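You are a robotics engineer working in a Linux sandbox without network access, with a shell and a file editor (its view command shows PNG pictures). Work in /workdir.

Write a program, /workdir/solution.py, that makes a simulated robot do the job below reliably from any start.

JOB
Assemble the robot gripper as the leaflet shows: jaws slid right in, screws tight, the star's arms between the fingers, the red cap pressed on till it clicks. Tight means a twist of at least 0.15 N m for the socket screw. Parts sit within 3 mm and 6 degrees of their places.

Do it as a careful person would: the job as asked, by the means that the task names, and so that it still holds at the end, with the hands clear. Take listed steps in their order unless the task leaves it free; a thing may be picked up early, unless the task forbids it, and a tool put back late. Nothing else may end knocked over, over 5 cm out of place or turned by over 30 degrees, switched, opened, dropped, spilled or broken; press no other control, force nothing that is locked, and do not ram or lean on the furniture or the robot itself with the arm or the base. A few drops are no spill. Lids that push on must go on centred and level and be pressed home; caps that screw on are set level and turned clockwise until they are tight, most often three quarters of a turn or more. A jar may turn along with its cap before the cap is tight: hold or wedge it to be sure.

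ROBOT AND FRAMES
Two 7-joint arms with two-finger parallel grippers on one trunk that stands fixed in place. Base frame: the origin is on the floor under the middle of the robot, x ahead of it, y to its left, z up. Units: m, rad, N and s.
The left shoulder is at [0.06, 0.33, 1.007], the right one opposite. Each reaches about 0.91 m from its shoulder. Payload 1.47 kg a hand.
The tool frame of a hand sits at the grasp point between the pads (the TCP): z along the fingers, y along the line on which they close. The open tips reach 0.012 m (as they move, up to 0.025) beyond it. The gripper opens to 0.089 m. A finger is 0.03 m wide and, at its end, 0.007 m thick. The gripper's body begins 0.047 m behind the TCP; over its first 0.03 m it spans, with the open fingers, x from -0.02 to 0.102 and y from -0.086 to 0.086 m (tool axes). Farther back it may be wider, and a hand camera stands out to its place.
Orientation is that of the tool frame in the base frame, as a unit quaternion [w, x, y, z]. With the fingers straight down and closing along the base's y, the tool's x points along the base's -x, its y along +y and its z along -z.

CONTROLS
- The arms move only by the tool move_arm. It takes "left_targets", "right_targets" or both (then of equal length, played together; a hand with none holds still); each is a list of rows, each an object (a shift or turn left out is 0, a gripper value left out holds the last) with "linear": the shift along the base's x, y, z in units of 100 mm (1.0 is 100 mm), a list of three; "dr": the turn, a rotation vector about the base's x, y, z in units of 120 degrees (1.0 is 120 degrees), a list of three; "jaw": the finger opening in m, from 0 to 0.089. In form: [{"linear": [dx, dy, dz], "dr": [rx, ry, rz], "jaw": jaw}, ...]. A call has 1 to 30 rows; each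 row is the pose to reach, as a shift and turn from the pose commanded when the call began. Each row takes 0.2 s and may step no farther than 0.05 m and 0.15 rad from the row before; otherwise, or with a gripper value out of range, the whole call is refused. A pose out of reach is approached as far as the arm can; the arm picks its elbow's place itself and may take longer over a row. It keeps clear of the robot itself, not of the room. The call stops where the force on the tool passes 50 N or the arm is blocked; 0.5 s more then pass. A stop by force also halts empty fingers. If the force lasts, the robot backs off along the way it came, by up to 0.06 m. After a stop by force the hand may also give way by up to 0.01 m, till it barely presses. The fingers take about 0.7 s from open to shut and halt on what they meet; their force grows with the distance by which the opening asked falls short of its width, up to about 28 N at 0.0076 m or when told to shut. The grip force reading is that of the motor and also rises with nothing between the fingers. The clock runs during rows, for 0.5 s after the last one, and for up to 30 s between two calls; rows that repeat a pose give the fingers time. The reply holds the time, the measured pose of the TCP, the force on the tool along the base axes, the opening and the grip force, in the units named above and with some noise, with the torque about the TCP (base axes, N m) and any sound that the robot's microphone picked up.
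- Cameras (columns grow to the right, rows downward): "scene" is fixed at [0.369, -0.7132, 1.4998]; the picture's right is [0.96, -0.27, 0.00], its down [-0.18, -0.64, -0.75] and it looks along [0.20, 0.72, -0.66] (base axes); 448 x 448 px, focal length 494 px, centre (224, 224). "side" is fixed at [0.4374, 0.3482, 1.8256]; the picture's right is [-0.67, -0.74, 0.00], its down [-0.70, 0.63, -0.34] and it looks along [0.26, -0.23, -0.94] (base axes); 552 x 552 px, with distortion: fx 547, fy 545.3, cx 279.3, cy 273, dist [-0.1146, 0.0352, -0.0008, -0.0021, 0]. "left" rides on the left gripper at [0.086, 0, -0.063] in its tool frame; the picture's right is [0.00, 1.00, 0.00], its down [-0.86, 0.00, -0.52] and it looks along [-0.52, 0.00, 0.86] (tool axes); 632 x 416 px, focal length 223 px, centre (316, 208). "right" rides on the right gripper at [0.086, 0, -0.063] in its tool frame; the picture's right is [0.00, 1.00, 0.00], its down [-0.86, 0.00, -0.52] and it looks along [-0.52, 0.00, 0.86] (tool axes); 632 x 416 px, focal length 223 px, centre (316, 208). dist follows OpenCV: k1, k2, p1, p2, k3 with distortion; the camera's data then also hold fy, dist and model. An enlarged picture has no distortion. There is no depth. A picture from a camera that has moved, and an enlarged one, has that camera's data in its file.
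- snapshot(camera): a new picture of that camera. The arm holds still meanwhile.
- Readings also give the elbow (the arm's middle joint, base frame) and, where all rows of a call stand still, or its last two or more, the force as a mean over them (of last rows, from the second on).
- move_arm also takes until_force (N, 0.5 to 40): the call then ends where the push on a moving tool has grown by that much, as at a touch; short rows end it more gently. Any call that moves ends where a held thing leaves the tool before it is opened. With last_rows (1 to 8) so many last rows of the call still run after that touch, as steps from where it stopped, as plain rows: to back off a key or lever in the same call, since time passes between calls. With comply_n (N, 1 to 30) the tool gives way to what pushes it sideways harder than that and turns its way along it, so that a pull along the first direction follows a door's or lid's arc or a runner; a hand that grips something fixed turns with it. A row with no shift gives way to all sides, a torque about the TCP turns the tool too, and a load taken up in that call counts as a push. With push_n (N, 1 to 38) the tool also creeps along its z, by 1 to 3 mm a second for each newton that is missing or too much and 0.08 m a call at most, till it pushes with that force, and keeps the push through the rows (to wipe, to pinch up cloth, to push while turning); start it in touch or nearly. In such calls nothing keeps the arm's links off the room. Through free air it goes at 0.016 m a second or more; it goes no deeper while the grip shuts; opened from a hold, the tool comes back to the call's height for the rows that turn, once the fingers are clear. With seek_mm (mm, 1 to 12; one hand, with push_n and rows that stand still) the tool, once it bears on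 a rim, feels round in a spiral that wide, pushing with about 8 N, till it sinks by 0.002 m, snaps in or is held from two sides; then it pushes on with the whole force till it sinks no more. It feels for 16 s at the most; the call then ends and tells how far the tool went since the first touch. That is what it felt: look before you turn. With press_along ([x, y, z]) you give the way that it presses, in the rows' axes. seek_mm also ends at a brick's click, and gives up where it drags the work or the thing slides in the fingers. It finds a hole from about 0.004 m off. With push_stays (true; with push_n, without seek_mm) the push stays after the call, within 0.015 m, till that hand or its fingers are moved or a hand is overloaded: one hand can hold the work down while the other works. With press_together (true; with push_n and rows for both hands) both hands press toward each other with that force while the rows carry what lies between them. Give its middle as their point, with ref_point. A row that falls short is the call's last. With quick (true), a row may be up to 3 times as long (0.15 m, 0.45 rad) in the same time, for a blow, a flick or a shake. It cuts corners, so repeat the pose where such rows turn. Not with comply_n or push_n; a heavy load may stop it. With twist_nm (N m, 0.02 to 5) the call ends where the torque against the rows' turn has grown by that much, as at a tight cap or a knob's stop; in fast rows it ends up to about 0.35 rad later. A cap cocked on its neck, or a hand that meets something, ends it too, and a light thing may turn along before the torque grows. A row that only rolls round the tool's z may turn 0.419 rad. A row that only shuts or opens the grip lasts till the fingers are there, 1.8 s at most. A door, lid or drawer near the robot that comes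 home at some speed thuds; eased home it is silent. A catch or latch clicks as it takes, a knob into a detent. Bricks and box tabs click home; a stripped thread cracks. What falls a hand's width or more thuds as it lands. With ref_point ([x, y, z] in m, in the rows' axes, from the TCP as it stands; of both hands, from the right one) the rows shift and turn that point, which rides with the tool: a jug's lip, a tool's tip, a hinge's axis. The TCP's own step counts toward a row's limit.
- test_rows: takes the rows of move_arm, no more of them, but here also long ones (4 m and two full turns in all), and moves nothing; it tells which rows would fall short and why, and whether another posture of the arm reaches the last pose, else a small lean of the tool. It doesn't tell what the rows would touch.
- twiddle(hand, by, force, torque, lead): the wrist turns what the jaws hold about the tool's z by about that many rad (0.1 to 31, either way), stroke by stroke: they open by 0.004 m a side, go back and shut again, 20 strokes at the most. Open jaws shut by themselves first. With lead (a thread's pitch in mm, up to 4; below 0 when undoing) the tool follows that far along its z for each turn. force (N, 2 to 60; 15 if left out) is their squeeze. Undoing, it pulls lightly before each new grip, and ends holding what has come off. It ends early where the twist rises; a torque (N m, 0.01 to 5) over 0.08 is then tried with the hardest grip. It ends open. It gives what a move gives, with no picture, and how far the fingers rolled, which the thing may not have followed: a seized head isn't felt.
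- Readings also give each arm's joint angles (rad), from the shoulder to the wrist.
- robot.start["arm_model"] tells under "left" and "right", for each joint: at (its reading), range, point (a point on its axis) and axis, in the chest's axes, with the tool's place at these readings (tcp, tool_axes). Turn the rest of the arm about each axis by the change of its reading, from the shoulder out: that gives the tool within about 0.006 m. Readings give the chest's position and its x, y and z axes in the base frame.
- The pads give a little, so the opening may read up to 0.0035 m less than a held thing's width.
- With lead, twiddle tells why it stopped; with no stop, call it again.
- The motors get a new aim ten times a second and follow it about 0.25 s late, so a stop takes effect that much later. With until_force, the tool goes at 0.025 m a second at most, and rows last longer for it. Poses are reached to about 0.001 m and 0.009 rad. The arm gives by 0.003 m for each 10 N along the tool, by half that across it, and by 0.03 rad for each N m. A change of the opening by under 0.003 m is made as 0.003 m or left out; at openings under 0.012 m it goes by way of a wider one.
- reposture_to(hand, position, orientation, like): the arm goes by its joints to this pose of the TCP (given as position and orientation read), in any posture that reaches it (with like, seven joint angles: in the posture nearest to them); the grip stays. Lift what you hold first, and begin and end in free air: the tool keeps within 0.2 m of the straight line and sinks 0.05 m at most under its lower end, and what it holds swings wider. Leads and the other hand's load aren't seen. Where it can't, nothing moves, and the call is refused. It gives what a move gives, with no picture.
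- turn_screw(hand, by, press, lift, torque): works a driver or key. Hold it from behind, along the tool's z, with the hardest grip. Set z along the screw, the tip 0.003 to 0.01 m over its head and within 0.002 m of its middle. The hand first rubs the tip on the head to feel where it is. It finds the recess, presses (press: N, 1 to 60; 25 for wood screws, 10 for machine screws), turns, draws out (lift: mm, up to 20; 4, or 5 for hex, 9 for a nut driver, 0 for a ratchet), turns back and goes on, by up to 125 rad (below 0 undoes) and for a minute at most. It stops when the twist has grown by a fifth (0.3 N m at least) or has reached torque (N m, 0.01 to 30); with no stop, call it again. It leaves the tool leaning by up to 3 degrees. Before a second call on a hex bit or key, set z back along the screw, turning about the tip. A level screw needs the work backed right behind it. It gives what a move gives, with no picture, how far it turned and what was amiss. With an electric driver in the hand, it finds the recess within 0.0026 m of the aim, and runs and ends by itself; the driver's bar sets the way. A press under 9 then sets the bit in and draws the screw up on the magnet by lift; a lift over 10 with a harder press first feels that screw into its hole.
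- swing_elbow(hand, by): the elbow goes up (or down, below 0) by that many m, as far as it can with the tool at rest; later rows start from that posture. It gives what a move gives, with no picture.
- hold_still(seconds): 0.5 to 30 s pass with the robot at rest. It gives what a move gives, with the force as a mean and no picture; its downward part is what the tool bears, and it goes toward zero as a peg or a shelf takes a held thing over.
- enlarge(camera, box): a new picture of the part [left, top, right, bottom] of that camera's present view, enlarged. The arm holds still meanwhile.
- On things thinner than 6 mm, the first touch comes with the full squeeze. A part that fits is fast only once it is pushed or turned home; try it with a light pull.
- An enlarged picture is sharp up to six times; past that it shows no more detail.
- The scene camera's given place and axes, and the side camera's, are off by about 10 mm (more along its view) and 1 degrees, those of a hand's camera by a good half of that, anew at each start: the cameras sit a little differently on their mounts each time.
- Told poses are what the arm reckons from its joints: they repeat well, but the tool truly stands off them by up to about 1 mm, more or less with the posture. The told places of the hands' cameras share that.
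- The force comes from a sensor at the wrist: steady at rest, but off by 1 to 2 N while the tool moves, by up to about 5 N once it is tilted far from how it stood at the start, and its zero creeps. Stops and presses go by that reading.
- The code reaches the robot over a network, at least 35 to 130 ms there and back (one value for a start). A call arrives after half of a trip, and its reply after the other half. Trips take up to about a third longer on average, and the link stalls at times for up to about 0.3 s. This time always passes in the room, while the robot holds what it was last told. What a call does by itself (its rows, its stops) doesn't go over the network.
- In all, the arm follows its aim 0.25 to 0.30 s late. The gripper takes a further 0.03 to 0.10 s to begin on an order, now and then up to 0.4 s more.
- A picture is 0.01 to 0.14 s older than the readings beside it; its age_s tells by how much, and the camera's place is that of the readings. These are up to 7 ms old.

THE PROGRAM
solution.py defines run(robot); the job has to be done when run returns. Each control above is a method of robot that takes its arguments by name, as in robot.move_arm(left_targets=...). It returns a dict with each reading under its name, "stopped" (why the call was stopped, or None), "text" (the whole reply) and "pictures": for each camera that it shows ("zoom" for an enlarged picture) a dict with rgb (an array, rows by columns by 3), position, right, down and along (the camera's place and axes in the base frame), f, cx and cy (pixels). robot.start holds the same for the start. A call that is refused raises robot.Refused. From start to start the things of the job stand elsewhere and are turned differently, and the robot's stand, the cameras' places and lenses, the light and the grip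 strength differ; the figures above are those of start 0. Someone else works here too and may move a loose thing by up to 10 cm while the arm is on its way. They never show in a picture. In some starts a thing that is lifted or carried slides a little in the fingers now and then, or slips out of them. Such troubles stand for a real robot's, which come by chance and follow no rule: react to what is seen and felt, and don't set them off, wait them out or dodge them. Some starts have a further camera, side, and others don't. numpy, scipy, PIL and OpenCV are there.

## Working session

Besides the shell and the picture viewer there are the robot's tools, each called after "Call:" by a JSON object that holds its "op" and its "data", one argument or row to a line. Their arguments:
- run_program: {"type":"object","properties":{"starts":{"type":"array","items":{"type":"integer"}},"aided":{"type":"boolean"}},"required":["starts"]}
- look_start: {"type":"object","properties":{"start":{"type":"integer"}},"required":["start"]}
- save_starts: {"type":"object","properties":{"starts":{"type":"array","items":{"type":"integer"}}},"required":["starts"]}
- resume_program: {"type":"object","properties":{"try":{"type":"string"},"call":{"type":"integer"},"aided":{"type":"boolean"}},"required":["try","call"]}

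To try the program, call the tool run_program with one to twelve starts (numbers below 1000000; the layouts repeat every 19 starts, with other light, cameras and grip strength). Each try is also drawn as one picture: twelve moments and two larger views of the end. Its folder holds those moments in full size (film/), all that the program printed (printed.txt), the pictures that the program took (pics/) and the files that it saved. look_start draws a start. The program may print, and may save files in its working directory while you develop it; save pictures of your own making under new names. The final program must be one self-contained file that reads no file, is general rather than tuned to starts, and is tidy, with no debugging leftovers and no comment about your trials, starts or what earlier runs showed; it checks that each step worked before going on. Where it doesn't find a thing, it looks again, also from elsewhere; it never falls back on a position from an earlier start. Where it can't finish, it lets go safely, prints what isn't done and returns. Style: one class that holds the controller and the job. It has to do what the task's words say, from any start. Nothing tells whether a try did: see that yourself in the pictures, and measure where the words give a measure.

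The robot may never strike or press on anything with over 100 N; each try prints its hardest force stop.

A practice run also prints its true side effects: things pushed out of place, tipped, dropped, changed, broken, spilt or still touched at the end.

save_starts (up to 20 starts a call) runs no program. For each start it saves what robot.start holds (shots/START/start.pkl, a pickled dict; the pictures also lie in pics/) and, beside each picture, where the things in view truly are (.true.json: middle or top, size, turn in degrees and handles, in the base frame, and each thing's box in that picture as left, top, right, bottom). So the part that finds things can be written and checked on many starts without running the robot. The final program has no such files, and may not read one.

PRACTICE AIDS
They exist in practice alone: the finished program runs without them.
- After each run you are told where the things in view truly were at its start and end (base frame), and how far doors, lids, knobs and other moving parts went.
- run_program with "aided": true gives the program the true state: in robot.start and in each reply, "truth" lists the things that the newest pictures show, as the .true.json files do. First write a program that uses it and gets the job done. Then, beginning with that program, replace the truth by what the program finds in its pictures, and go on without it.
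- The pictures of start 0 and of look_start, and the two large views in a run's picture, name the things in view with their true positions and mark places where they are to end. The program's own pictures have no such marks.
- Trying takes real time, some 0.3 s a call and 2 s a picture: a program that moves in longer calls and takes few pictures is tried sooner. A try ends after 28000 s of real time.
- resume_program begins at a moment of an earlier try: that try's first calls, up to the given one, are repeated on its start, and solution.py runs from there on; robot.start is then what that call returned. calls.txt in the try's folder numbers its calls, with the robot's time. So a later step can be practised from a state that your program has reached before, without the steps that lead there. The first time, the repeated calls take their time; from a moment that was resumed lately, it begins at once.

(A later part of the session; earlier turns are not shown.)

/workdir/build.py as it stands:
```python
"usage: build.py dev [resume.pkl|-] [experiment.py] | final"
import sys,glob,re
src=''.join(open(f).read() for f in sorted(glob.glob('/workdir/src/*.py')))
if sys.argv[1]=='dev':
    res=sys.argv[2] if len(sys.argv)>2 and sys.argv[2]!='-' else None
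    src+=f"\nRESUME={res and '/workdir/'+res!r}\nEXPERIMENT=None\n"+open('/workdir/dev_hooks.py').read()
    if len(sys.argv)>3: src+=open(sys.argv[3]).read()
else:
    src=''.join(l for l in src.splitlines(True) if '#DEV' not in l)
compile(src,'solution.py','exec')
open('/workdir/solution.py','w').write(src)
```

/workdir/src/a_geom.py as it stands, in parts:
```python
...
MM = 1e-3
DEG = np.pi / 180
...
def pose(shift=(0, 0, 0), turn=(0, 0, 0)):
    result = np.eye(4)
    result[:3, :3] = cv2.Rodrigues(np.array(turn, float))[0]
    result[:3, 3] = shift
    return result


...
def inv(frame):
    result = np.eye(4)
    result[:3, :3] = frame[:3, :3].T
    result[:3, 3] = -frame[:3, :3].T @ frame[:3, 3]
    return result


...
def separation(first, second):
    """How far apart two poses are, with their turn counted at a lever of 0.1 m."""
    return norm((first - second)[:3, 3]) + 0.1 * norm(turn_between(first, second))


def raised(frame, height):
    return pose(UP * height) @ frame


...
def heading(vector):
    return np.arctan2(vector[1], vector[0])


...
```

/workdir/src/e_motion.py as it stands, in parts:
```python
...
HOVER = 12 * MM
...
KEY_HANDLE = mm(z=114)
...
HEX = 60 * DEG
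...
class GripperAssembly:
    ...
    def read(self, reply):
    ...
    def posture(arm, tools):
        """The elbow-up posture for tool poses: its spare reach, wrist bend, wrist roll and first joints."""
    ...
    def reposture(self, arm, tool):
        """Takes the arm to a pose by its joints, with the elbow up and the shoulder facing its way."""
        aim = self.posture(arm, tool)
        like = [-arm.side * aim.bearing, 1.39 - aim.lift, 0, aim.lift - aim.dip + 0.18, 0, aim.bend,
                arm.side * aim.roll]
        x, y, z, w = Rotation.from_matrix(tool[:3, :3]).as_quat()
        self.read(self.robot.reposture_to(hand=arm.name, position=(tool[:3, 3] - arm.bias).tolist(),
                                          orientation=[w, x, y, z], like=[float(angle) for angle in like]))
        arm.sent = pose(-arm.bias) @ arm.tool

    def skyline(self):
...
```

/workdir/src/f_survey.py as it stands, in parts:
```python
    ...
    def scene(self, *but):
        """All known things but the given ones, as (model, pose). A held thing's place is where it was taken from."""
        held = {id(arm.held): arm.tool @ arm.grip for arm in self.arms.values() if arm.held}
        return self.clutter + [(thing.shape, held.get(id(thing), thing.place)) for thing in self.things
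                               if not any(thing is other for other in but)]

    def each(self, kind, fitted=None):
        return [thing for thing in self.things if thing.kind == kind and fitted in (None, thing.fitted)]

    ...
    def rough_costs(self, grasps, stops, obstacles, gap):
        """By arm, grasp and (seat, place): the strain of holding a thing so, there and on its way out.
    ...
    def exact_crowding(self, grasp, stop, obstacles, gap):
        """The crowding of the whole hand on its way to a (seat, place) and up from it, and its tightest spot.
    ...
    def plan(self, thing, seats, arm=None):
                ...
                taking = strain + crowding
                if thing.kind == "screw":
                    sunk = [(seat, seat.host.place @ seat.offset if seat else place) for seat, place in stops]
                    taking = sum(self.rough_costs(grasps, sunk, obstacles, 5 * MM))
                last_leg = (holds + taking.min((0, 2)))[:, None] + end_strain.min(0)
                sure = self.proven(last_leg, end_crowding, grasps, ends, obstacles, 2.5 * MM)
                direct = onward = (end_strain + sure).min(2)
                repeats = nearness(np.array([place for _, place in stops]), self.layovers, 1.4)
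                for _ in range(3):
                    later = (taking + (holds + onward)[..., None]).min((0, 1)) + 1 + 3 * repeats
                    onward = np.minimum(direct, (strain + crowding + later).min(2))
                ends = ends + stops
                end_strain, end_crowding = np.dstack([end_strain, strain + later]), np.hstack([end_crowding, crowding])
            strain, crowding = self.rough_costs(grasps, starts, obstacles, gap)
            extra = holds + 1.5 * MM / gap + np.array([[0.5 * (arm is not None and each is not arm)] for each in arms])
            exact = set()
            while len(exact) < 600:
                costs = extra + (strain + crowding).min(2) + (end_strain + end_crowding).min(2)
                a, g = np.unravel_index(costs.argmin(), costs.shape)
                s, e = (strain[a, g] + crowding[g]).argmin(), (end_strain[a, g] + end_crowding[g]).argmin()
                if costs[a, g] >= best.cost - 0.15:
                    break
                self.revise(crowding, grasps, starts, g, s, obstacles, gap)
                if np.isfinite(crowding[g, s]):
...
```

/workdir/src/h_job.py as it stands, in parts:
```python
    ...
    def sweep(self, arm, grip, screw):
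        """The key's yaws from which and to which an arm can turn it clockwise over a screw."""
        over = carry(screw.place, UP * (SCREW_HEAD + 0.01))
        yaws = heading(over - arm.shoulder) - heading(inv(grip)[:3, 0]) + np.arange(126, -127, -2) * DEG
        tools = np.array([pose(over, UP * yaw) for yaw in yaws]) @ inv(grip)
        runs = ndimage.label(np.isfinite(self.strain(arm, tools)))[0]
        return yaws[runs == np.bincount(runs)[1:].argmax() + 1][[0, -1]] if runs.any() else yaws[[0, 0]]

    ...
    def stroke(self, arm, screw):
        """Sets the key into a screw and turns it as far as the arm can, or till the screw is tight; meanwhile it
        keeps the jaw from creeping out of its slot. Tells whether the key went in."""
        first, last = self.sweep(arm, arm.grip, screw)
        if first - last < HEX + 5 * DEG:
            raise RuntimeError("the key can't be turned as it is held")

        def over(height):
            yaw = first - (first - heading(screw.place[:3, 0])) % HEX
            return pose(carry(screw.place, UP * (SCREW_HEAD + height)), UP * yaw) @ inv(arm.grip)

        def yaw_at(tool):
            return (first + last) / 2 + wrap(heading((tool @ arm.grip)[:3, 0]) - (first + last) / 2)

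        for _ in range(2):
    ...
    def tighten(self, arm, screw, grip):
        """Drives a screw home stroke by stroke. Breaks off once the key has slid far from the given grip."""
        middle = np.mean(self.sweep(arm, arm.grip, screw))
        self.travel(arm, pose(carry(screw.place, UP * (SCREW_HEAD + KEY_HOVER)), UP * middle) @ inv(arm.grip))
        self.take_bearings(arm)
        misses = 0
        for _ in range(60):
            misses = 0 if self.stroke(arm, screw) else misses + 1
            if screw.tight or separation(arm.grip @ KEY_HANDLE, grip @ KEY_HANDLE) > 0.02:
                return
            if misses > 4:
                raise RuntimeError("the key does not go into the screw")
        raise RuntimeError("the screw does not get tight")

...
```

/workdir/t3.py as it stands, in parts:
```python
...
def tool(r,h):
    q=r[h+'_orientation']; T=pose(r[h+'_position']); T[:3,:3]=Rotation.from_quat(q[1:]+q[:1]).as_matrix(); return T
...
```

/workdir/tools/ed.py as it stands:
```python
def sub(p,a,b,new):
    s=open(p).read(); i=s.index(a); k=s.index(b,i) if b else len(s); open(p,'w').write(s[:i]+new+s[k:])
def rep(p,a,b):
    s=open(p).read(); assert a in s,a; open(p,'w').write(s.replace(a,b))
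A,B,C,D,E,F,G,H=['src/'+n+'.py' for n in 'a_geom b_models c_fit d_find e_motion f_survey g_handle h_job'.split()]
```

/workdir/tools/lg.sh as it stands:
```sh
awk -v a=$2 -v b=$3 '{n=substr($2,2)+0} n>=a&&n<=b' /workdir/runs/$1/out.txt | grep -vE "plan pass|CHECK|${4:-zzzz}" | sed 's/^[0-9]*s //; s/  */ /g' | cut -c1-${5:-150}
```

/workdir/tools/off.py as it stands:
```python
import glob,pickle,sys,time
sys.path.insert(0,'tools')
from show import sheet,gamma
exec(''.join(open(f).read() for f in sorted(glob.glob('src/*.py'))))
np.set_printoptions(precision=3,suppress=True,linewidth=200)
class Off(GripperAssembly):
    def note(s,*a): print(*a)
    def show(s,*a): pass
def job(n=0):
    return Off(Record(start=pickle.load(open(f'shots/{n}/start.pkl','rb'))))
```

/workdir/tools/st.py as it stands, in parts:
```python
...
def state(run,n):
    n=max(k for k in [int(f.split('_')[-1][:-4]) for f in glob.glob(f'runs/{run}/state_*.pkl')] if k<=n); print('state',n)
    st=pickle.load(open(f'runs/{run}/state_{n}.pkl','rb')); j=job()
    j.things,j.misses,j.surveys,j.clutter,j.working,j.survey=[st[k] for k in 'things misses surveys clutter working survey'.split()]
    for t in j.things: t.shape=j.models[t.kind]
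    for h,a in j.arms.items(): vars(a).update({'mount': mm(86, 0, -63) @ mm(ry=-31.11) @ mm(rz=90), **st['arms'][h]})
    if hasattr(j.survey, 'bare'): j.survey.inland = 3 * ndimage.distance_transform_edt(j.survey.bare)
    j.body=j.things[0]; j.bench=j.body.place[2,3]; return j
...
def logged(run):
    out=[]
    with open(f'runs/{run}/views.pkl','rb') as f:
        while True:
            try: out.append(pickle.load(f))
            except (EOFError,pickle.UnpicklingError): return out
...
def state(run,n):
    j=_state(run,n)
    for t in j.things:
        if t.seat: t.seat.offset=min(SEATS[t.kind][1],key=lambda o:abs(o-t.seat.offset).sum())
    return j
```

```bash
cd /workdir && sh tools/lg.sh 034_start23 383 505 "way|bearings|sunk|found" 170; echo ...; sh tools/lg.sh 034_start23 940 1140 "way|bearings|sunk|found|out " 170
```

```text
#386 inspect screw [-0.29 0.62 0.68] 0.82 0.0060
#386 plan right 3.84 0.0080 1.61 7.00 False
#389 before [0.40 0.36 0.62 -0.00 0.00 0.00] 0.69
#391 closed 0.0132 0.0130 [-0.10 0.20 0.50] [0.25 0.03 -0.07 0.07 0.08 0.13]
#396 grip [-0.8 0.1 -0.6 -0.3 -2.4 -0.0] 0.64 0.64 0.0127
#397 locate finger [0.13 -0.08 0.01 0.00 0.00 -0.39] 0.53 
#399 insert False [0.3 0.6 1.7 0.0 -0.1 0.1] [0.1 -1.0 4.4] 
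#402 locate screw [1.0 0.3 0.6 0.0 0.0 0.0] 0.72 
#402 FIT screw [0.616 -0.196 0.744] 1.00
#406 inspect screw [-0.417 0.790 0.932] 0.82 0.0001
#406 plan left 4.86 0.0050 2.51 11.00 False
#410 before [0.48 -0.04 0.61 0.00 0.00 -0.00] 0.66
#412 closed 0.0127 0.0130 [-0.20 0.10 0.50] [-0.22 -0.31 -0.29 0.01 -0.19 -0.11]
#417 grip [0.12 -0.44 0.04 -0.04 0.21 -0.19] 0.61 0.61 0.0127
#418 locate finger [-0.09 -0.08 0.02 0.00 0.00 0.01] 0.55 
#420 insert False [1.1 0.7 1.5 -0.0 0.1 0.1] [0.1 0.5 2.7] 
#423 locate screw [-0.06 0.43 -0.05 0.00 0.00 0.00] 0.66 
#423 FIT screw [0.616 -0.236 0.743] 1.00
#428 inspect screw [-0.6 0.6 1.7] 0.81 8.00
#428 plan right 5.52 0.0080 0.97 0.0000 False
#431 before [0.15 -0.56 0.31 0.00 -0.00 -0.00] 0.70
#433 closed 0.0127 0.0130 [-0.20 0.40 0.50] [0.37 -0.19 0.03 0.11 0.12 0.12]
#438 grip [-0.9 -0.3 -0.0 -0.1 -1.7 0.0] 0.65 0.65 0.0127
#439 locate rack [1.3 -1.6 -0.1 0.0 0.0 0.1] 0.61 
#441 insert False [-0.4 -0.3 2.3 -0.3 -0.1 0.0] [-0.8 -0.7 3.8] 
#443 FIT screw [0.575 -0.155 0.744] 1.00
#448 inspect screw [2.2 -0.4 4.7] 0.55 0.0452
#448 plan left 2.77 0.0100 1.24 0.0000 False
#451 before [-0.18 0.04 -0.13 -0.00 -0.00 0.00] 0.14
#451 SETBACK the screw is not where it was 
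#457 locate finger [0.28 -0.05 0.06 0.00 0.00 0.12] 0.63 
#457 locate finger [-0.0 0.6 -0.1 0.0 0.0 -1.8] 0.59 
#457 locate finger [1.8 0.4 0.1 0.0 0.0 -4.6] 0.57 
#457 locate screw [-0.5 -1.1 0.3 0.0 0.0 0.0] 0.67 
#457 locate screw [-0.2 -0.5 1.0 0.0 0.0 0.0] 0.77 
#486 inspect screw [-0.6 0.3 -1.8] 0.73 0.0053
#486 MEND jaw [1.9 -0.1 0.0 -3.3]
#491 before [-0.14 0.13 -0.08 0.06 -0.00 -0.31] 0.70
#493 closed 0.0239 0.0238 [0.20 0.10 0.70] [1.0 0.3 -0.4 0.0 0.0 0.0]
#502 locate finger [-0.06 -0.24 0.11 0.00 0.00 -0.64] 0.58 
#502 locate finger [0.18 -0.23 -0.00 0.00 0.00 -0.65] 0.66 
#502 locate finger [-0.80 -0.22 -0.05 0.00 0.00 0.10] 0.61 
#502 locate screw [0.3 -1.2 0.7 0.0 0.0 0.0] 0.70 
#502 locate screw [-0.50 -0.44 0.33 0.00 0.00 0.00] 0.74 
#502 FIT screw [0.576 -0.156 0.754] 1.00
...
#942 tip [0.02 -0.12 0.00 -0.09 -0.02 -0.01] 0.82
#942 socket [-0.17 -0.11 -0.08 0.00 0.00 -0.72] 0.83 0.59
#944 engage 0 [0.3 0.2 -3.8] [0.1 1.5 1.1] True
#945 turned [-0.1 0.2 -2.6 0.0] 59.54 False [0.3 1.1 0.0] [-0.20 0.04 -0.10] [0.1 -0.3 -3.2]
#952 tip [0.04 0.18 -0.12 0.03 -0.04 0.03] 0.78
#952 socket [-0.2 -0.1 -0.1 0.0 0.0 2.0] 0.82 0.57
#954 engage 0 [0.1 -0.1 -1.1] [-0.5 1.5 0.0] True
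#955 engage 0.0006 [0.6 0.4 -3.6] [-0.9 0.8 5.6] False
#956 turned [-0.3 0.0 -2.7 0.0] 61.67 False [0.1 0.0 5.9] [-0.28 0.06 -0.09] [0.9 0.2 -2.9]
#963 tip [-0.01 0.20 -0.16 0.04 -0.01 -0.01] 0.78
#963 socket [-0.1 0.3 -0.1 0.0 0.0 59.4] 0.83 0.57
#965 engage 0 [0.3 0.1 -3.8] [0.2 1.5 1.2] True
#966 turned [-0.4 0.3 -2.9 0.0] 59.84 False [0.1 1.4 0.7] [-0.22 0.05 -0.13] [0.4 -0.5 -3.2]
#973 tip [-0.00 0.22 -0.08 0.07 0.02 -0.01] 0.73
#973 socket [0.05 -0.21 -0.09 0.00 0.00 -0.20] 0.83 0.56
#975 engage 0 [-0.1 0.1 -4.1] [0.1 1.6 1.4] True
#976 turned [-0.4 0.1 -3.3 0.0] 59.52 False [0.3 1.0 0.1] [-0.18 0.04 -0.09] [0.4 -0.4 -3.2]
#983 tip [-0.1 -7.8 -2.5 -4.4 0.1 -0.1] 0.73
#983 socket [-0.18 0.06 -0.01 0.00 0.00 0.53] 0.86 0.60
#985 engage 0 [0.30 0.15 -0.68] [-0.1 1.3 0.1] True
#986 engage 0.0006 [0.8 0.4 -3.5] [0.4 1.7 1.2] True
#987 turned [-0.5 0.1 -3.3 0.0] 60.56 False [1.3 1.4 0.5] [-0.15 -0.07 -0.09] [0.6 -0.9 -2.7]
#990 SETBACK the key can't be turned as it is held 
#994 astray [-0.6 -0.2 -16.8 -0.1 0.0 0.1] [0.0 1.4 0.1] [0.2 0.3 -0.3 2.0 0.1 0.9 -0.1]
#1004 locate finger [-0.38 -0.20 0.08 0.00 0.00 -0.98] 0.58 
#1004 locate finger [-0.6 0.3 -0.1 0.0 0.0 -2.3] 0.69 
#1004 locate finger [0.0 -0.7 -0.1 0.0 0.0 2.4] 0.61 
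#1004 locate screw [0.78 0.02 0.90 0.00 0.00 0.00] 0.72 
#1004 locate screw [0.6 -0.7 1.1 0.0 0.0 0.0] 0.75 
#1004 locate screw [0.37 -0.11 0.66 0.00 0.00 0.00] 0.71 
#1029 FIT key [0.847 -0.418 0.746] 0.0620
#1034 inspect key [-0.48 -0.18 0.35] 0.62 0.0234
#1034 plan right 7.49 0.0100 0.37 90.00 True
#1037 before [0.0 -1.2 -0.1 0.0 0.0 0.1] 0.52
#1039 closed 0.0760 0.0760 [0.3 1.4 0.7] [-0.09 0.20 -0.23 0.36 0.09 0.18]
#1044 grip [-0.2 -0.3 -5.5 0.0 4.5 -0.1] 0.58 0.81 0.0760
#1047 FIT key [0.616 -0.439 0.745] 0.0652
#1051 inspect key [-1.0 -1.7 6.0] 0.71 4.20
#1051 plan right 6.21 0.0100 0.48 30.00 False
#1054 before [0.26 0.11 0.25 0.07 0.00 -0.04] 0.31
#1054 SETBACK the key is not where it was 
#1060 locate finger [-0.04 -0.02 0.07 0.00 0.00 -0.14] 0.58 
#1060 locate finger [0.01 -0.02 -0.05 0.00 0.00 -0.08] 0.69 
#1060 locate finger [0.03 -0.01 -0.06 0.00 0.00 0.10] 0.59 
#1060 locate screw [0.66 -0.05 0.60 0.00 0.00 0.00] 0.74 
#1060 locate screw [0.55 -0.75 0.61 0.00 0.00 -0.00] 0.77 
#1060 locate screw [0.30 -0.14 0.34 0.00 0.00 0.00] 0.71 
#1086 FIT key [0.615 -0.441 0.746] 0.0620
#1091 inspect key [0.1 0.1 5.2] 0.68 3.99
#1091 plan right 7.62 0.0100 0.31 105.00 True
#1094 before [-0.6 -1.0 -0.6 0.0 -0.0 0.1] 0.71
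#1096 closed 0.0760 0.0760 [0.7 1.5 1.1] [0.03 0.19 -0.44 -0.05 0.01 0.28]
#1101 grip [-0.28 0.33 -0.92 -0.34 0.52 0.03] 0.83 0.83 0.0760
#1104 FIT key [0.611 -0.029 0.744] 0.0598
#1108 inspect key [-0.3 2.1 -3.6] 0.53 0.98
#1108 plan right 5.91 0.0065 0.43 30.00 False
#1111 before [0.68 0.15 0.15 -0.67 -0.00 0.44] 0.61
#1113 closed 0.0760 0.0760 [0.4 1.9 3.6] [0.90 -0.36 -0.61 -0.19 0.03 0.11]
#1120 tip [0.5 7.7 0.0 1.3 -0.3 -0.9] 0.84
#1121 locate holder [-1.2 1.9 -0.5 0.0 0.0 0.3] 0.61 
#1123 insert False [0.26 -1.00 0.04 -0.29 -0.19 0.04] [-0.3 0.6 2.0] 
#1125 FIT key [0.814 -0.226 0.745] 1.00
#1129 inspect key [-0.2 -1.9 -0.5] 0.59 0.59
#1129 plan right 1.79 0.0155 0.70 15.00 False
#1132 before [0.52 -0.61 0.67 0.02 -0.00 -0.07] 0.62
#1134 closed 0.0760 0.0760 [0.5 1.5 1.1] [0.57 0.20 -0.56 0.21 0.06 -0.22]
#1139 grip [-0.10 0.40 -0.01 -0.06 -0.08 -0.17] 0.80 0.80 0.0760
#1140 locate holder [0.7 -1.2 -1.0 0.0 0.0 -0.1] 0.68 
```

```bash
cd /workdir && ls runs/034_start23 | grep -v '^o\|^state' ; ls runs/034_start23/film; ls runs | tail -20; df -h /workdir | tail -1
```

```text
calls.txt
film
film.png
pics
printed.txt
replies.txt
solution.py
views.pkl
00_0s.png
01_59s.png
02_187s.png
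03_301s.png
04_596s.png
05_932s.png
06_1279s.png
07_1574s.png
08_2152s.png
09_2649s.png
10_3435s.png
11_3786s.png
032_start13
032_start5
032_start7
032_start8
033_start0
033_start13
033_start16
033_start18
033_start4
033_start5
033_start7
033_start8
034_start20
034_start22
034_start23
034_start25
034_start29
034_start30
034_start31
034_start36
/dev/vda        252G   14G   68G  17% /
```

```bash
cd /workdir && sh tools/lg.sh 034_start23 987 1003 "zzzz" 200; grep -E '^## (99[0-9]) ' runs/034_start23/replies.txt | sed 's/left_position.*right_position/right_position/; s/right_joint.*//' | cut -c1-420
```

```text
#987 turned [-0.5 0.1 -3.3 0.0] 60.56 False [1.3 1.4 0.5] [-0.15 -0.07 -0.09] [0.6 -0.9 -2.7]
#989 out [0.0 1.2 0.0]
#990 SETBACK the key can't be turned as it is held 
#990 way [103.8 102.7 102.7 98.7 90.4 90.4 90.3 90.2 90.0 88.2 88.2 88.2]
#994 astray [-0.6 -0.2 -16.8 -0.1 0.0 0.1] [0.0 1.4 0.1] [0.2 0.3 -0.3 2.0 0.1 0.9 -0.1]
#1000 bearings [0.3 1.1 -0.9] 0.75 [0.0 0.3 1.3]
#1002 bearings [0.09 -0.03 -0.23] 0.75 [0.3 1.4 0.4]
## 990 move_arm {'right_targets': 3} clock: 2058.6 | right_position: [0.749, 0.0496, 0.9989] | right_orientation: [0.004, 0.972, -0.015, 0.234] | right_ft_force: [-0.3, 1.5, 0.1] | right_torque: [-0.17, 0.02, -0.08] | right_gripper_width: 0.076 | right_gripper_force: 20.5 | 
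## 991 move_arm {'right_targets': 30} clock: 2065.7 | right_position: [0.6188, -0.2941, 0.8666] | right_orientation: [0.0, 0.998, -0.047, 0.051] | right_ft_force: [0.0, 1.6, -0.1] | right_torque: [-0.22, 0.02, -0.03] | right_gripper_width: 0.076 | right_gripper_force: 20.5 | 
## 992 move_arm {'right_targets': 9} clock: 2068.1 | right_position: [0.5835, -0.3864, 0.8637] | right_orientation: [0.001, 0.999, -0.052, 0.0] | right_ft_force: [0.1, 1.4, 0.0] | right_mean force: [-0.06, 1.31, 0.01] | right_torque: [-0.2, 0.02, -0.01] | right_gripper_width: 0.076 | right_gripper_force: 19.7 | 
## 993 move_arm {'right_targets': 1, 'until_force': 6} clock: 2069.0 | right_position: [0.5834, -0.3863, 0.8636] | right_orientation: [0.001, 0.999, -0.052, 0.0] | right_ft_force: [0.1, 1.5, 0.1] | right_mean force: [0.06, 1.42, 0.09] | right_torque: [-0.21, 0.03, -0.01] | right_gripper_width: 0.076 | right_gripper_force: 20.1 | 
## 994 move_arm {'right_targets': 3} clock: 2070.2 | right_position: [0.5834, -0.3863, 0.8636] | right_orientation: [0.001, 0.999, -0.052, 0.0] | right_ft_force: [0.0, 1.4, 0.1] | right_mean force: [0.04, 1.4, 0.07] | right_torque: [-0.2, 0.01, -0.01] | right_gripper_width: 0.076 | right_gripper_force: 19.6 | 
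## 995 move_arm {'right_targets': 3} clock: 2071.5 | right_position: [0.5834, -0.3865, 0.8807] | right_orientation: [0.001, 0.999, -0.052, 0.0] | right_ft_force: [-0.1, 1.3, 0.1] | right_mean force: [-0.2, 1.31, 0.24] | right_torque: [-0.19, -0.02, 0.0] | right_gripper_width: 0.076 | right_gripper_force: 20.0 | 
## 996 move_arm {'right_targets': 30, 'until_force': 3} clock: 2076.7 | right_position: [0.584, -0.3863, 0.8419] | right_orientation: [0.0, 0.999, -0.052, -0.001] | right_ft_force: [0.0, 1.4, 0.7] | right_torque: [-0.19, 0.01, -0.01] | right_gripper_width: 0.076 | right_gripper_force: 20.4 | 
## 997 move_arm {'right_targets': 1} clock: 2078.3 | right_position: [0.584, -0.3863, 0.8419] | right_orientation: [0.0, 0.999, -0.052, -0.001] | right_ft_force: [0.0, 1.4, 0.8] | right_mean force: [0.03, 1.35, 0.74] | right_torque: [-0.2, 0.01, 0.0] | right_gripper_width: 0.0888 | right_gripper_force: 0.1 | 
## 998 move_arm {'right_targets': 12} clock: 2081.4 | right_position: [0.5839, -0.3862, 0.9493] | right_orientation: [0.001, 0.999, -0.053, -0.001] | right_ft_force: [-0.2, 1.2, 0.7] | right_mean force: [-0.32, 1.29, 0.81] | right_torque: [-0.17, -0.02, -0.01] | right_gripper_width: 0.0888 | right_gripper_force: 0.0 | 
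## 999 move_arm {'right_targets': 16} clock: 2085.3 | right_position: [0.6396, 0.0592, 0.9542] | right_orientation: [-0.024, 0.993, -0.112, 0.028] | right_ft_force: [-0.2, 1.2, 0.6] | right_mean force: [-0.03, 1.48, 0.81] | right_torque: [-0.16, -0.02, -0.02] | right_gripper_width: 0.0888 | right_gripper_force: 0.1 | 
```

View /workdir/runs/034_start23/film.png

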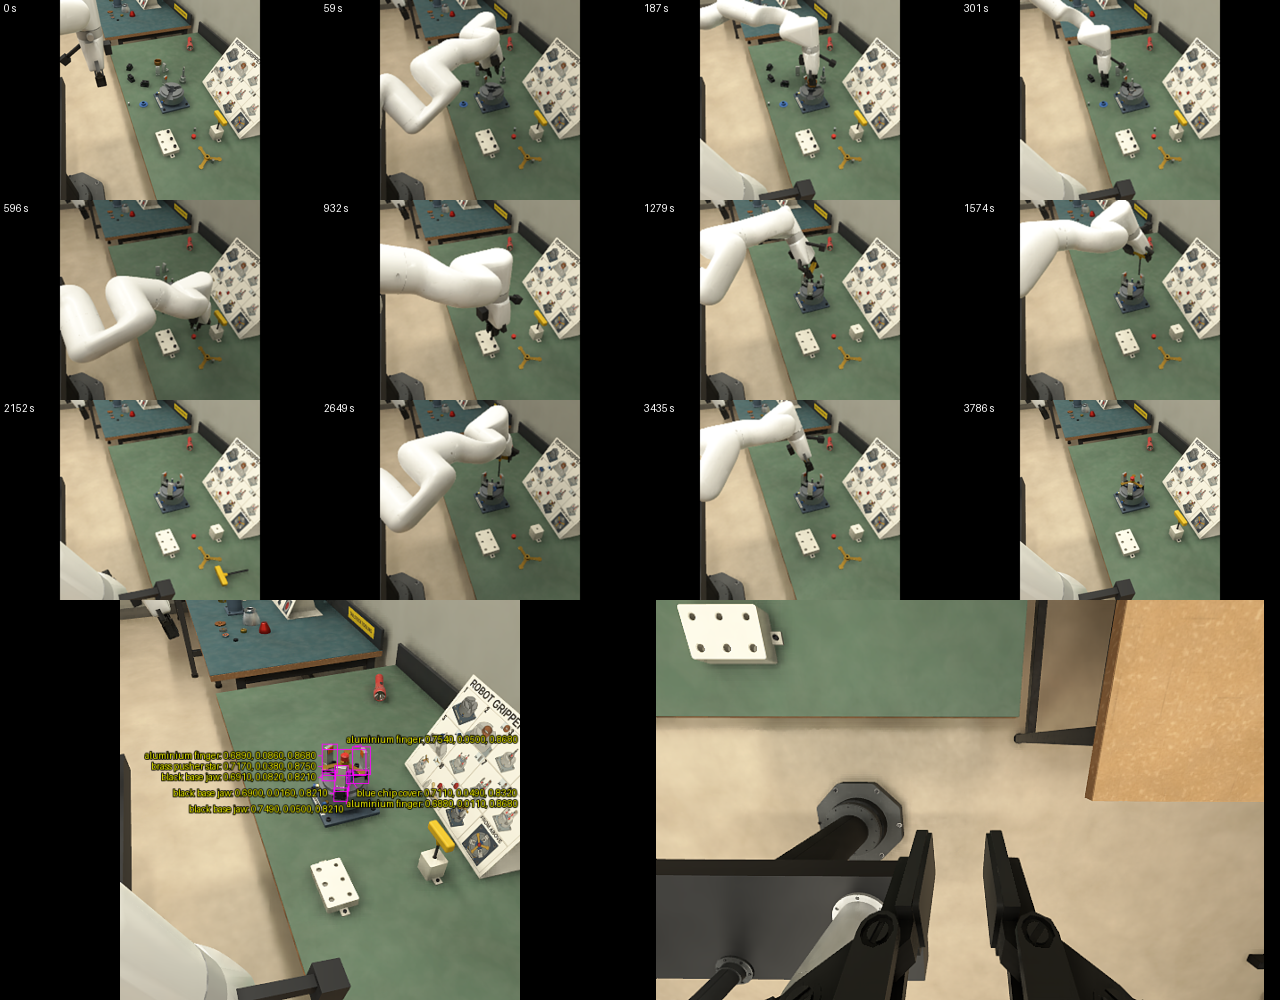

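```bash
cd /workdir && cat tools/st.py; ls runs/034_start23/state_*; grep -n "def shows_tip" -A12 src/*.py; grep -n "def nearness" -A10 src/*.py
```

```text
exec(open('tools/off.py').read())
import json,os,re
def state(run,n):
    n=max(k for k in [int(f.split('_')[-1][:-4]) for f in glob.glob(f'runs/{run}/state_*.pkl')] if k<=n); print('state',n)
    st=pickle.load(open(f'runs/{run}/state_{n}.pkl','rb')); j=job()
    j.things,j.misses,j.surveys,j.clutter,j.working,j.survey=[st[k] for k in 'things misses surveys clutter working survey'.split()]
    for t in j.things: t.shape=j.models[t.kind]
    for h,a in j.arms.items(): vars(a).update({'mount': mm(86, 0, -63) @ mm(ry=-31.11) @ mm(rz=90), **st['arms'][h]})
    if hasattr(j.survey, 'bare'): j.survey.inland = 3 * ndimage.distance_transform_edt(j.survey.bare)
    j.body=j.things[0]; j.bench=j.body.place[2,3]; return j
def pics(j,run,n,count=12):
    hands={}
    for l in open(f'runs/{run}/replies.txt'):
        m=re.match(r"## (\d+) move_arm \{'(\w+)_targets",l)
        if m: hands[int(m[1])]=(m[2],float(re.search(m[2]+r'_gripper_width: ([-\d.]+)',l)[1]))
    out=[]
    calls=[int(l.split()[0]) for l in open(f'runs/{run}/calls.txt') if l.split()[-1]=='enlarge']
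    for k,f in [x for x in zip(calls,sorted(glob.glob(f'runs/{run}/pics/*_zoom.png'),key=lambda f:int(os.path.basename(f).split('_')[0]))) if x[0]<=n][-count:]:
        p=json.load(open(f[:-3]+'json')); p['rgb']=cv2.imread(f)[...,::-1]
        v=make_view(p); h,v.opening=hands[max(i for i in hands if i<k)]; v.n=k; out.append(j.calibrated(j.arms[h],v))
    return out
def crop(v,point,half,size=300,things=(),g=.7):
    l=carry(inv(v.camera),np.array(point,float)); u,w=pixels(v,l); s=size/(2*half*v.f/l[2]); A=np.array([[s,0,size/2-s*u],[0,s,size/2-s*w]])
    im=cv2.warpAffine((255*(v.rgb/255.)**g).astype(np.uint8),A,(size,size),flags=cv2.INTER_CUBIC)
    for sh,pl in things:
        for x,y in pixels(v,carry(inv(v.camera)@pl,visible_edges(v,sh,pl)[0]))*s+A[:,2]: cv2.circle(im,(int(x*16),int(y*16)),14,(255,0,255),-1,cv2.LINE_AA,4)
    return im
def save(T,cols=4,name='v/m.png'):
    T=T+[T[0]*0]*(-len(T)%cols); cv2.imwrite(name,np.vstack([np.hstack(T[i:i+cols]) for i in range(0,len(T),cols)])[...,::-1])
def nearest(V,p,k=4): return [v for v in sorted(V,key=lambda v:norm(v.camera[:3,3]-p)) if in_picture(v,pixels(v,carry(inv(v.camera),np.array(p,float))))][:k]
def logged(run):
    out=[]
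    with open(f'runs/{run}/views.pkl','rb') as f:
        while True:
            try: out.append(pickle.load(f))
            except (EOFError,pickle.UnpicklingError): return out
def as_view(j,r):
    v=view_of(cv2.imdecode(r['png'],1),r['camera'],r['f'],r['centre']); v.tool,v.opening=r['tool'],r['opening']
    v.screens=[(j.models['fingertip'],v.tool@p) for p in fingertip_poses(v.opening)]; return v
def inspections(run):
    L=logged(run); ns={int(l.split()[1][1:]) for l in open(f'runs/{run}/out.txt') if ' inspect ' in l}
    return [[r for r in L if r['n']==n][:2] for n in sorted(ns)]
_state=state
def state(run,n):
    j=_state(run,n)
    for t in j.things:
        if t.seat: t.seat.offset=min(SEATS[t.kind][1],key=lambda o:abs(o-t.seat.offset).sum())
    return j
runs/034_start23/state_101.pkl
runs/034_start23/state_1029.pkl
runs/034_start23/state_1047.pkl
runs/034_start23/state_1086.pkl
runs/034_start23/state_1104.pkl
runs/034_start23/state_1125.pkl
runs/034_start23/state_1145.pkl
runs/034_start23/state_121.pkl
runs/034_start23/state_1309.pkl
runs/034_start23/state_141.pkl
runs/034_start23/state_1524.pkl
runs/034_start23/state_1540.pkl
runs/034_start23/state_162.pkl
runs/034_start23/state_1845.pkl
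runs/034_start23/state_1861.pkl
runs/034_start23/state_1882.pkl
runs/034_start23/state_1905.pkl
runs/034_start23/state_1911.pkl
runs/034_start23/state_204.pkl
runs/034_start23/state_238.pkl
runs/034_start23/state_258.pkl
runs/034_start23/state_279.pkl
runs/034_start23/state_300.pkl
runs/034_start23/state_321.pkl
runs/034_start23/state_343.pkl
runs/034_start23/state_360.pkl
runs/034_start23/state_382.pkl
runs/034_start23/state_402.pkl
runs/034_start23/state_423.pkl
runs/034_start23/state_443.pkl
runs/034_start23/state_486.pkl
runs/034_start23/state_502.pkl
runs/034_start23/state_523.pkl
runs/034_start23/state_60.pkl
runs/034_start23/state_709.pkl
runs/034_start23/state_81.pkl
src/b_models.py:188:def shows_tip(grip, width):
src/b_models.py-189-    """Whether the key is held by its handle's ends, with its tip in the camera's sight."""
src/b_models.py-190-    return width > 0.05 and -15 * DEG < np.arctan2(-grip[0, 2], -grip[2, 2]) < 63 * DEG
src/b_models.py-191-
src/b_models.py-192-
src/b_models.py-193-def alike(shape, place, count=24):
src/b_models.py-194-    """The poses in which a model looks just as in this one."""
src/b_models.py-195-    folds = shape.folds or count
src/b_models.py-196-    flips = [np.eye(4), nudged(np.eye(4), turn=(0, np.pi, 0), pivot=shape.middle)][:1 + shape.flips]
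src/b_models.py-197-    return [place @ mm(rz=360 * k / folds) @ flip for flip in flips for k in range(folds)]
src/b_models.py-198-
src/b_models.py-199-
src/b_models.py-200-@functools.lru_cache(maxsize=None)
src/a_geom.py:69:def nearness(poses, others, spread):
src/a_geom.py-70-    """For each pose, how many of the others lie within about so many radians and tenths of a metre."""
src/a_geom.py-71-    return sum(np.exp(-(((poses - other) * (1, 1, 1, 10) / spread) ** 2).sum((-2, -1))) for other in others)
src/a_geom.py-72-
src/a_geom.py-73-
src/a_geom.py-74-def separation(first, second):
src/a_geom.py-75-    """How far apart two poses are, with their turn counted at a lever of 0.1 m."""
src/a_geom.py-76-    return norm((first - second)[:3, 3]) + 0.1 * norm(turn_between(first, second))
src/a_geom.py-77-
src/a_geom.py-78-
src/a_geom.py-79-def raised(frame, height):
```

```bash
cd /workdir && cat > /tmp/k1.py <<'EOF'
exec(open('tools/st.py').read())
j=state('034_start23',709)
arm=j.arms['right']; key=arm.held; print(key is j.each('key')[0], arm.grip)
L=[r for r in logged('034_start23') if r['kind']==['key'] and 700<r['n']<990]
for r in (L[-2],L[-1]):
    arm.grip=inv(r['tool'])@r['place']; arm.opening=0.076
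    print(r['n'], np.arctan2(-arm.grip[0,2],-arm.grip[2,2])/DEG, (arm.grip@KEY_HANDLE)[:3,3], [np.ptp(j.sweep(arm,arm.grip,s))/DEG for s in j.each('screw')])
    stops, obstacles = j.stops(arm.held), j.scene(arm.held)
    grasps = [Record(tool=inv(arm.grip), width=arm.opening, depth=0)]
    strain, crowding = j.rough_costs(grasps, stops, obstacles, 2.5 * MM)
    print(strain[1,0,-12:], crowding[0,-12:])
    print([j.exact_crowding(grasps[0],s,obstacles,2.5*MM)[0] for s in stops[-12:]])
    for seat,pl in stops[-12:]:
        t=pl@inv(arm.grip); a=j.posture(arm,np.array([t,raised(t,seat.depth+HOVER)])); print(round(heading(pl[:3,0])/DEG),a.spare,a.bend,a.roll)
EOF
python3 /tmp/k1.py
```

```text
state 709
True [[ 0.003 -0.853  0.522 -0.06 ]
 [-1.    -0.001  0.004 -0.   ]
 [-0.002 -0.522 -0.853  0.091]
 [ 0.     0.     0.     1.   ]]
973 -31.41625412484596 [-0.005  0.    -0.002] [np.float64(140.0), np.float64(76.0), np.float64(108.0)]
[inf inf inf inf inf inf inf inf inf inf inf inf] [inf inf inf inf inf inf inf inf inf inf inf inf]
[array(0.094), array(0.094), array(0.094), array(0.094), array(0.094), array(0.094), array(0.094), array(0.094), array(0.094), array(0.094), array(0.094), array(0.094)]
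0 [-0.07  -0.078] [1.626 1.694] [-1.884 -1.849]
30 [-0.005 -0.012] [1.337 1.411] [-1.435 -1.394]
60 [0.045 0.039] [0.738 0.838] [-1.085 -1.014]
90 [0.072 0.067] [0.424 0.537] [-0.306 -0.269]
120 [0.063 0.058] [0.527 0.632] [0.731 0.664]
150 [0.025 0.019] [0.944 1.05 ] [1.303 1.234]
180 [-0.033 -0.041] [1.469 1.54 ] [1.652 1.613]
-150 [-0.098 -0.107] [1.736 1.803] [2.09  2.058]
-120 [-0.151 -0.16 ] [1.926 1.994] [2.537 2.516]
-90 [-0.177 -0.186] [2.016 2.084] [3.013 3.007]
-60 [-0.17  -0.179] [1.991 2.058] [-2.785 -2.773]
-30 [-0.131 -0.139] [1.854 1.921] [-2.322 -2.296]
983 -27.04564075499537 [-0.007  0.    -0.   ] [np.float64(132.00000000000003), np.float64(48.000000000000014), np.float64(93.99999999999999)]
[inf inf inf inf inf inf inf inf inf inf inf inf] [inf inf inf inf inf inf inf inf inf inf inf inf]
[array(0.094), array(0.094), array(0.094), array(0.094), array(0.094), array(0.094), array(0.094), array(0.094), array(0.094), array(0.094), array(0.094), array(0.094)]
0 [-0.066 -0.075] [1.602 1.673] [-1.861 -1.829]
30 [-0.009 -0.018] [1.35  1.426] [-1.391 -1.356]
60 [0.034 0.027] [0.824 0.938] [-0.97  -0.914]
90 [0.057 0.05 ] [0.569 0.687] [-0.242 -0.221]
120 [0.05  0.043] [0.65  0.764] [0.624 0.579]
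150 [0.017 0.009] [1.019 1.146] [1.207 1.145]
180 [-0.034 -0.043] [1.467 1.541] [1.619 1.586]
-150 [-0.09 -0.1 ] [1.702 1.772] [2.077 2.049]
-120 [-0.136 -0.145] [1.872 1.941] [2.536 2.518]
-90 [-0.158 -0.168] [1.951 2.02 ] [3.014 3.01 ]
-60 [-0.152 -0.161] [1.928 1.997] [-2.784 -2.774]
-30 [-0.118 -0.127] [1.805 1.874] [-2.315 -2.292]
```

```bash
cd /workdir; grep -l "shows_tip" runs/*/solution.py | head -20; for f in $(grep -l "shows_tip" runs/*/solution.py); do echo $f $(grep -A2 "def shows_tip" $f | tail -1); done | awk '{k=$0; sub(/^[^ ]* /,"",k); if(k!=p) print; p=k}'; sed -n 120,208p src/b_models.py
```

```text
runs/031_start18/solution.py
runs/032_start13/solution.py
runs/032_start5/solution.py
runs/032_start7/solution.py
runs/032_start8/solution.py
runs/033_start0/solution.py
runs/033_start13/solution.py
runs/033_start16/solution.py
runs/033_start18/solution.py
runs/033_start4/solution.py
runs/033_start5/solution.py
runs/033_start7/solution.py
runs/033_start8/solution.py
runs/034_start20/solution.py
runs/034_start22/solution.py
runs/034_start23/solution.py
runs/034_start25/solution.py
runs/034_start29/solution.py
runs/034_start30/solution.py
runs/034_start31/solution.py
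runs/031_start18/solution.py return width > 0.05 and -15 NOTES.md base.py build.py cal0.pkl dev_collect.py dev_hooks.py e1.py fit0.pkl inject.py pics runs shots solution.py src start0 t1.py t2.py t3.py t4.py t5.py t6.py t7.py tools truth0.pkl v DEG < np.arctan2(-grip[0, 2], -grip[2, 2]) < 63 NOTES.md base.py build.py cal0.pkl dev_collect.py dev_hooks.py e1.py fit0.pkl inject.py pics runs shots solution.py src start0 t1.py t2.py t3.py t4.py t5.py t6.py t7.py tools truth0.pkl v DEG

def tip_reach(opening):
    """How far the fingertips stand beyond the TCP: their links swing on an arc."""
    return np.sqrt(0.055 ** 2 - (opening / 2 - 0.009) ** 2) - 0.0299


def fingertip_poses(opening):
    return [mm(rz=side) @ pose((0, opening / 2, tip_reach(opening))) for side in (0, 180)]


@functools.lru_cache(maxsize=None)
def hand_model(opening_mm):
    """The hand and wrist in the tool frame: solids, points all over them and the extra room that each point needs."""
    half, tip, heel = opening_mm / 2, tip_reach(opening_mm * MM) / MM, 62 + 0.27 * opening_mm
    pads = [solid(outline, span, at=place @ SIDE_ON) for place in fingertip_poses(opening_mm * MM)
            for outline, span in ((tongue(15.7, -40, 0, 3.7), (-7, 0)), (tongue(7.9, -40, -7.1, 7.2), (-13.8, -6)))]
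    links = [(half + 1, tip - 40), (half + 17, tip - 40), (half + 40, tip - 52), (heel, tip - 60), (heel, -75),
             (5, -75), (5, -47)]
    bulk = [*[solid(links, (-15, 15), at=mm(rz=a) @ SIDE_ON) for a in (-90, 90)],
            solid([(-19.5, -46.5), (27.5, -46.5), (36, -140), (36, -150), (-36, -150), (-36, -140)], (-50, 50),
                  at=SIDE_ON),
            solid([(73, -77), (97, -62), (108, -83), (35, -125), (35, -112), (77, -86)], (-15, 15), at=SIDE_ON),
            box((-55, -25), (-45, 45), (-116, -79)),
            rod(40, -190, -145),
            rod(ARM_RADIUS / MM, -340, -185)]
    fine, rough = skin_of(pads, 3 * MM), skin_of(bulk, 8 * MM)
    return Record(solids=pads + bulk, points=np.r_[fine, rough],
                  margins=np.repeat((0, 3 * MM), (len(fine), len(rough))))


def tool_pose(position, yaw, lean=(0, 0, 0)):
    return pose(position, lean) @ pose(turn=UP * yaw) @ FINGERS_DOWN


def lean_and_yaw(tool):
    lean = swing(-UP, tool[:3, 2])
    return lean, heading((pose(turn=-lean) @ tool @ FINGERS_DOWN)[:3, 0])


def grasps_of(shape, faces):
    """Ways to hold a model: the tool's pose in the model's frame, the width, and how poor the hold is."""
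    grasps = []
    pitches = [*range(-165, 181, 15), -22, -11, -7, 7, 11, 22]
    offsets = (3.5, 7, 10, 13, 15.5, 18, 21, 24)[:8 if shape.folds else 6]
    offsets = [0] + [side * offset for side in (1, -1) for offset in offsets]
    for (frame, width, across, heights), pitch in itertools.product(faces, pitches):
        if shape.folds == 0 and (pitch < 0 if across == (0, 0) else pitch != 90):
            continue
        tool = frame @ FINGERS_DOWN @ mm(ry=pitch)
        face = carry(inv(tool) @ frame, grid(np.linspace(*across, 9), [0], np.linspace(*heights, 61)) * MM) / MM
        pads = hand_model(round(width + 2)).points[::3]
        pads = pads[pads[:, 2] > -0.06]
        for depth, offset in itertools.product((4, 5, 6.5, 8, 10, 13, 15.5, 18, 22, 28)[width > 10:], offsets):
            tip = face[:, 2].min() + depth
            covered = face[face[:, 2] < tip - 1]
            centre = covered[:, 0].mean() + offset
            contact = covered[abs(covered[:, 0] - centre) < 13.5]
            length = norm(np.ptp(contact, axis=0)) if len(contact) else 0
            held = tool @ pose((centre * MM, 0, tip * MM - tip_reach(width * MM)))
            if length < 3.5 or tip > face[:, 2].max() + 5 or any(
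                    clearance([(shape, inv(held @ mm(z=-back)))], pads, MM).min() < 0.4 * MM for back in (0, 12)):
                continue
            cost = (5 / length) ** 2 + 3 / length + 0.4 * (offset / 10) ** 2 + 1.5 * (np.ptp(heights) < 5)
            grasps += [Record(tool=held @ mm(rz=side), width=width * MM, depth=depth * MM, cost=cost)
                       for side in (0, 180)]
    return grasps


def shows_tip(grip, width):
    """Whether the key is held by its handle's ends, with its tip in the camera's sight."""
    return width > 0.05 and -15 * DEG < np.arctan2(-grip[0, 2], -grip[2, 2]) < 63 * DEG


def alike(shape, place, count=24):
    """The poses in which a model looks just as in this one."""
    folds = shape.folds or count
    flips = [np.eye(4), nudged(np.eye(4), turn=(0, np.pi, 0), pivot=shape.middle)][:1 + shape.flips]
    return [place @ mm(rz=360 * k / folds) @ flip for flip in flips for k in range(folds)]


@functools.lru_cache(maxsize=None)
def hand_corners(opening_mm):
    """The few points of the hand that are the first to meet something."""
    opening = opening_mm * MM
    pad = np.r_[grid([-15.7, 15.7], [0.5, 7], [-2.1, -20]), grid([-13.6, -4.5, 4.5, 13.6], [0.5, 7], [0]),
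                grid([-5, 5], [13.8], [-9]), grid([-15, 15], [17], [-42]), grid([0], [40], [-52])] * MM
    bulk = np.r_[grid([-22.5, 0, 30.5], [-50, -25, 0, 25, 50], [-43.5]), grid([-58], [-45, 0, 45], [-76]),
                 [(100, 0, -59)], [(x, y, -182) for x, y in arc(ARM_RADIUS / MM + 3, 0, 315, count=8)]] * MM
    return np.concatenate([carry(place, pad) for place in fingertip_poses(opening)] + [bulk])
```

```bash
cd /workdir && cp -r src /tmp/src_034 && cat > /tmp/e.py <<'EOF'
exec(open('tools/ed.py').read())
rep(B,'width > 0.05 and -15 * DEG <','width > 0.05 and -40 * DEG <')
rep(H,'''        first, last = self.sweep(arm, arm.grip, screw)
        if first - last < HEX + 5 * DEG:
            raise RuntimeError("the key can't be turned as it is held")
''','''        first, last = self.sweep(arm, arm.grip, screw)
''')
rep(H,'''        """Drives a screw home stroke by stroke. Breaks off once the key has slid far from the given grip."""''',
'''        """Drives a screw home stroke by stroke. Breaks off once the key has slid far from the given grip,
        or so far that the arm can't give it a sixth of a turn."""''')
rep(H,'''            misses = 0 if self.stroke(arm, screw) else misses + 1
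            if screw.tight or separation(arm.grip @ KEY_HANDLE, grip @ KEY_HANDLE) > 0.02:
                return
            if misses > 4:''','''            slid = separation(arm.grip @ KEY_HANDLE, grip @ KEY_HANDLE) > 0.02
            if screw.tight or slid or np.ptp(self.sweep(arm, arm.grip, screw)) < HEX + 5 * DEG:
                return
            misses = 0 if self.stroke(arm, screw) else misses + 1
            if misses > 4:''')
rep(E,'''        self.read(self.robot.reposture_to(hand=arm.name, position=(tool[:3, 3] - arm.bias).tolist(),
                                          orientation=[w, x, y, z], like=[float(angle) for angle in like]))
        arm.sent = pose(-arm.bias) @ arm.tool
''','''        for _ in range(3):
            with contextlib.suppress(self.robot.Refused):
                self.read(self.robot.reposture_to(hand=arm.name, position=(tool[:3, 3] - arm.bias).tolist(),
                                                  orientation=[w, x, y, z], like=[float(angle) for angle in like]))
                arm.sent = pose(-arm.bias) @ arm.tool
                return
        raise RuntimeError(f"the {arm.name} arm finds no way into its working posture")
''')
EOF
python3 /tmp/e.py && diff -r /tmp/src_034 src; grep -E '^## (1[5-9]|20) ' runs/034_start30/replies.txt | grep -oE '^## [0-9]+ [a-z_]+|left_joint angles: [^|]*|left_position: [^|]*' | paste - - -; python3 build.py dev && python3 /tmp/k1.py | grep -v "^-\?[0-9]* \["
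```

```text
diff -r /tmp/src_034/b_models.py src/b_models.py
190c190
<     return width > 0.05 and -15 * DEG < np.arctan2(-grip[0, 2], -grip[2, 2]) < 63 * DEG
---
>     return width > 0.05 and -40 * DEG < np.arctan2(-grip[0, 2], -grip[2, 2]) < 63 * DEG
diff -r /tmp/src_034/e_motion.py src/e_motion.py
236,238c236,242
<         self.read(self.robot.reposture_to(hand=arm.name, position=(tool[:3, 3] - arm.bias).tolist(),
<                                           orientation=[w, x, y, z], like=[float(angle) for angle in like]))
<         arm.sent = pose(-arm.bias) @ arm.tool
---
>         for _ in range(3):
>             with contextlib.suppress(self.robot.Refused):
>                 self.read(self.robot.reposture_to(hand=arm.name, position=(tool[:3, 3] - arm.bias).tolist(),
>                                                   orientation=[w, x, y, z], like=[float(angle) for angle in like]))
>                 arm.sent = pose(-arm.bias) @ arm.tool
>                 return
>         raise RuntimeError(f"the {arm.name} arm finds no way into its working posture")
diff -r /tmp/src_034/h_job.py src/h_job.py
92,93d91
<         if first - last < HEX + 5 * DEG:
<             raise RuntimeError("the key can't be turned as it is held")
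135c133,134
<         """Drives a screw home stroke by stroke. Breaks off once the key has slid far from the given grip."""
---
>         """Drives a screw home stroke by stroke. Breaks off once the key has slid far from the given grip,
>         or so far that the arm can't give it a sixth of a turn."""
141,142c140,141
<             misses = 0 if self.stroke(arm, screw) else misses + 1
<             if screw.tight or separation(arm.grip @ KEY_HANDLE, grip @ KEY_HANDLE) > 0.02:
---
>             slid = separation(arm.grip @ KEY_HANDLE, grip @ KEY_HANDLE) > 0.02
>             if screw.tight or slid or np.ptp(self.sweep(arm, arm.grip, screw)) < HEX + 5 * DEG:
143a143
>             misses = 0 if self.stroke(arm, screw) else misses + 1
## 16 move_arm	left_position: [0.4035, 0.5056, 1.0492] 	left_joint angles: [-2.496, 0.862, 2.297, 2.29, -0.616, 1.279, -0.215] 
## 17 move_arm	left_position: [0.38, 0.5501, 1.0603] 	left_joint angles: [-2.594, 0.888, 2.279, 2.253, -0.602, 1.304, -0.089] 
## 19 reposture_to	left_position: [0.3798, 0.5499, 1.06] 	left_joint angles: [-0.562, -0.48, -0.108, 2.292, 0.126, 1.126, -0.709] 
## 20 move_arm	left_position: [0.38, 0.55, 1.0599] 	left_joint angles: [-0.562, -0.478, -0.106, 2.292, 0.127, 1.126, -0.707] 
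state 709
True [[ 0.003 -0.853  0.522 -0.06 ]
973 -31.41625412484596 [-0.005  0.    -0.002] [np.float64(140.0), np.float64(76.0), np.float64(108.0)]
[  inf   inf 0.454 1.56  0.859 0.474   inf   inf   inf   inf   inf   inf] [  inf   inf 0.028 0.028 0.028 0.028   inf   inf   inf   inf   inf   inf]
[array(0.094), array(0.094), array(0.094), array(0.094), array(0.094), array(0.094), array(0.094), array(0.094), array(0.094), array(0.094), array(0.094), array(0.094)]
983 -27.04564075499537 [-0.007  0.    -0.   ] [np.float64(132.00000000000003), np.float64(48.000000000000014), np.float64(93.99999999999999)]
[  inf   inf 0.326 0.607 0.434 0.639   inf   inf   inf   inf   inf   inf] [  inf   inf 0.028 0.028 0.028 0.028   inf   inf   inf   inf   inf   inf]
[array(0.094), array(0.094), array(0.094), array(0.094), array(0.094), array(0.094), array(0.094), array(0.094), array(0.094), array(0.094), array(0.094), array(0.094)]
```

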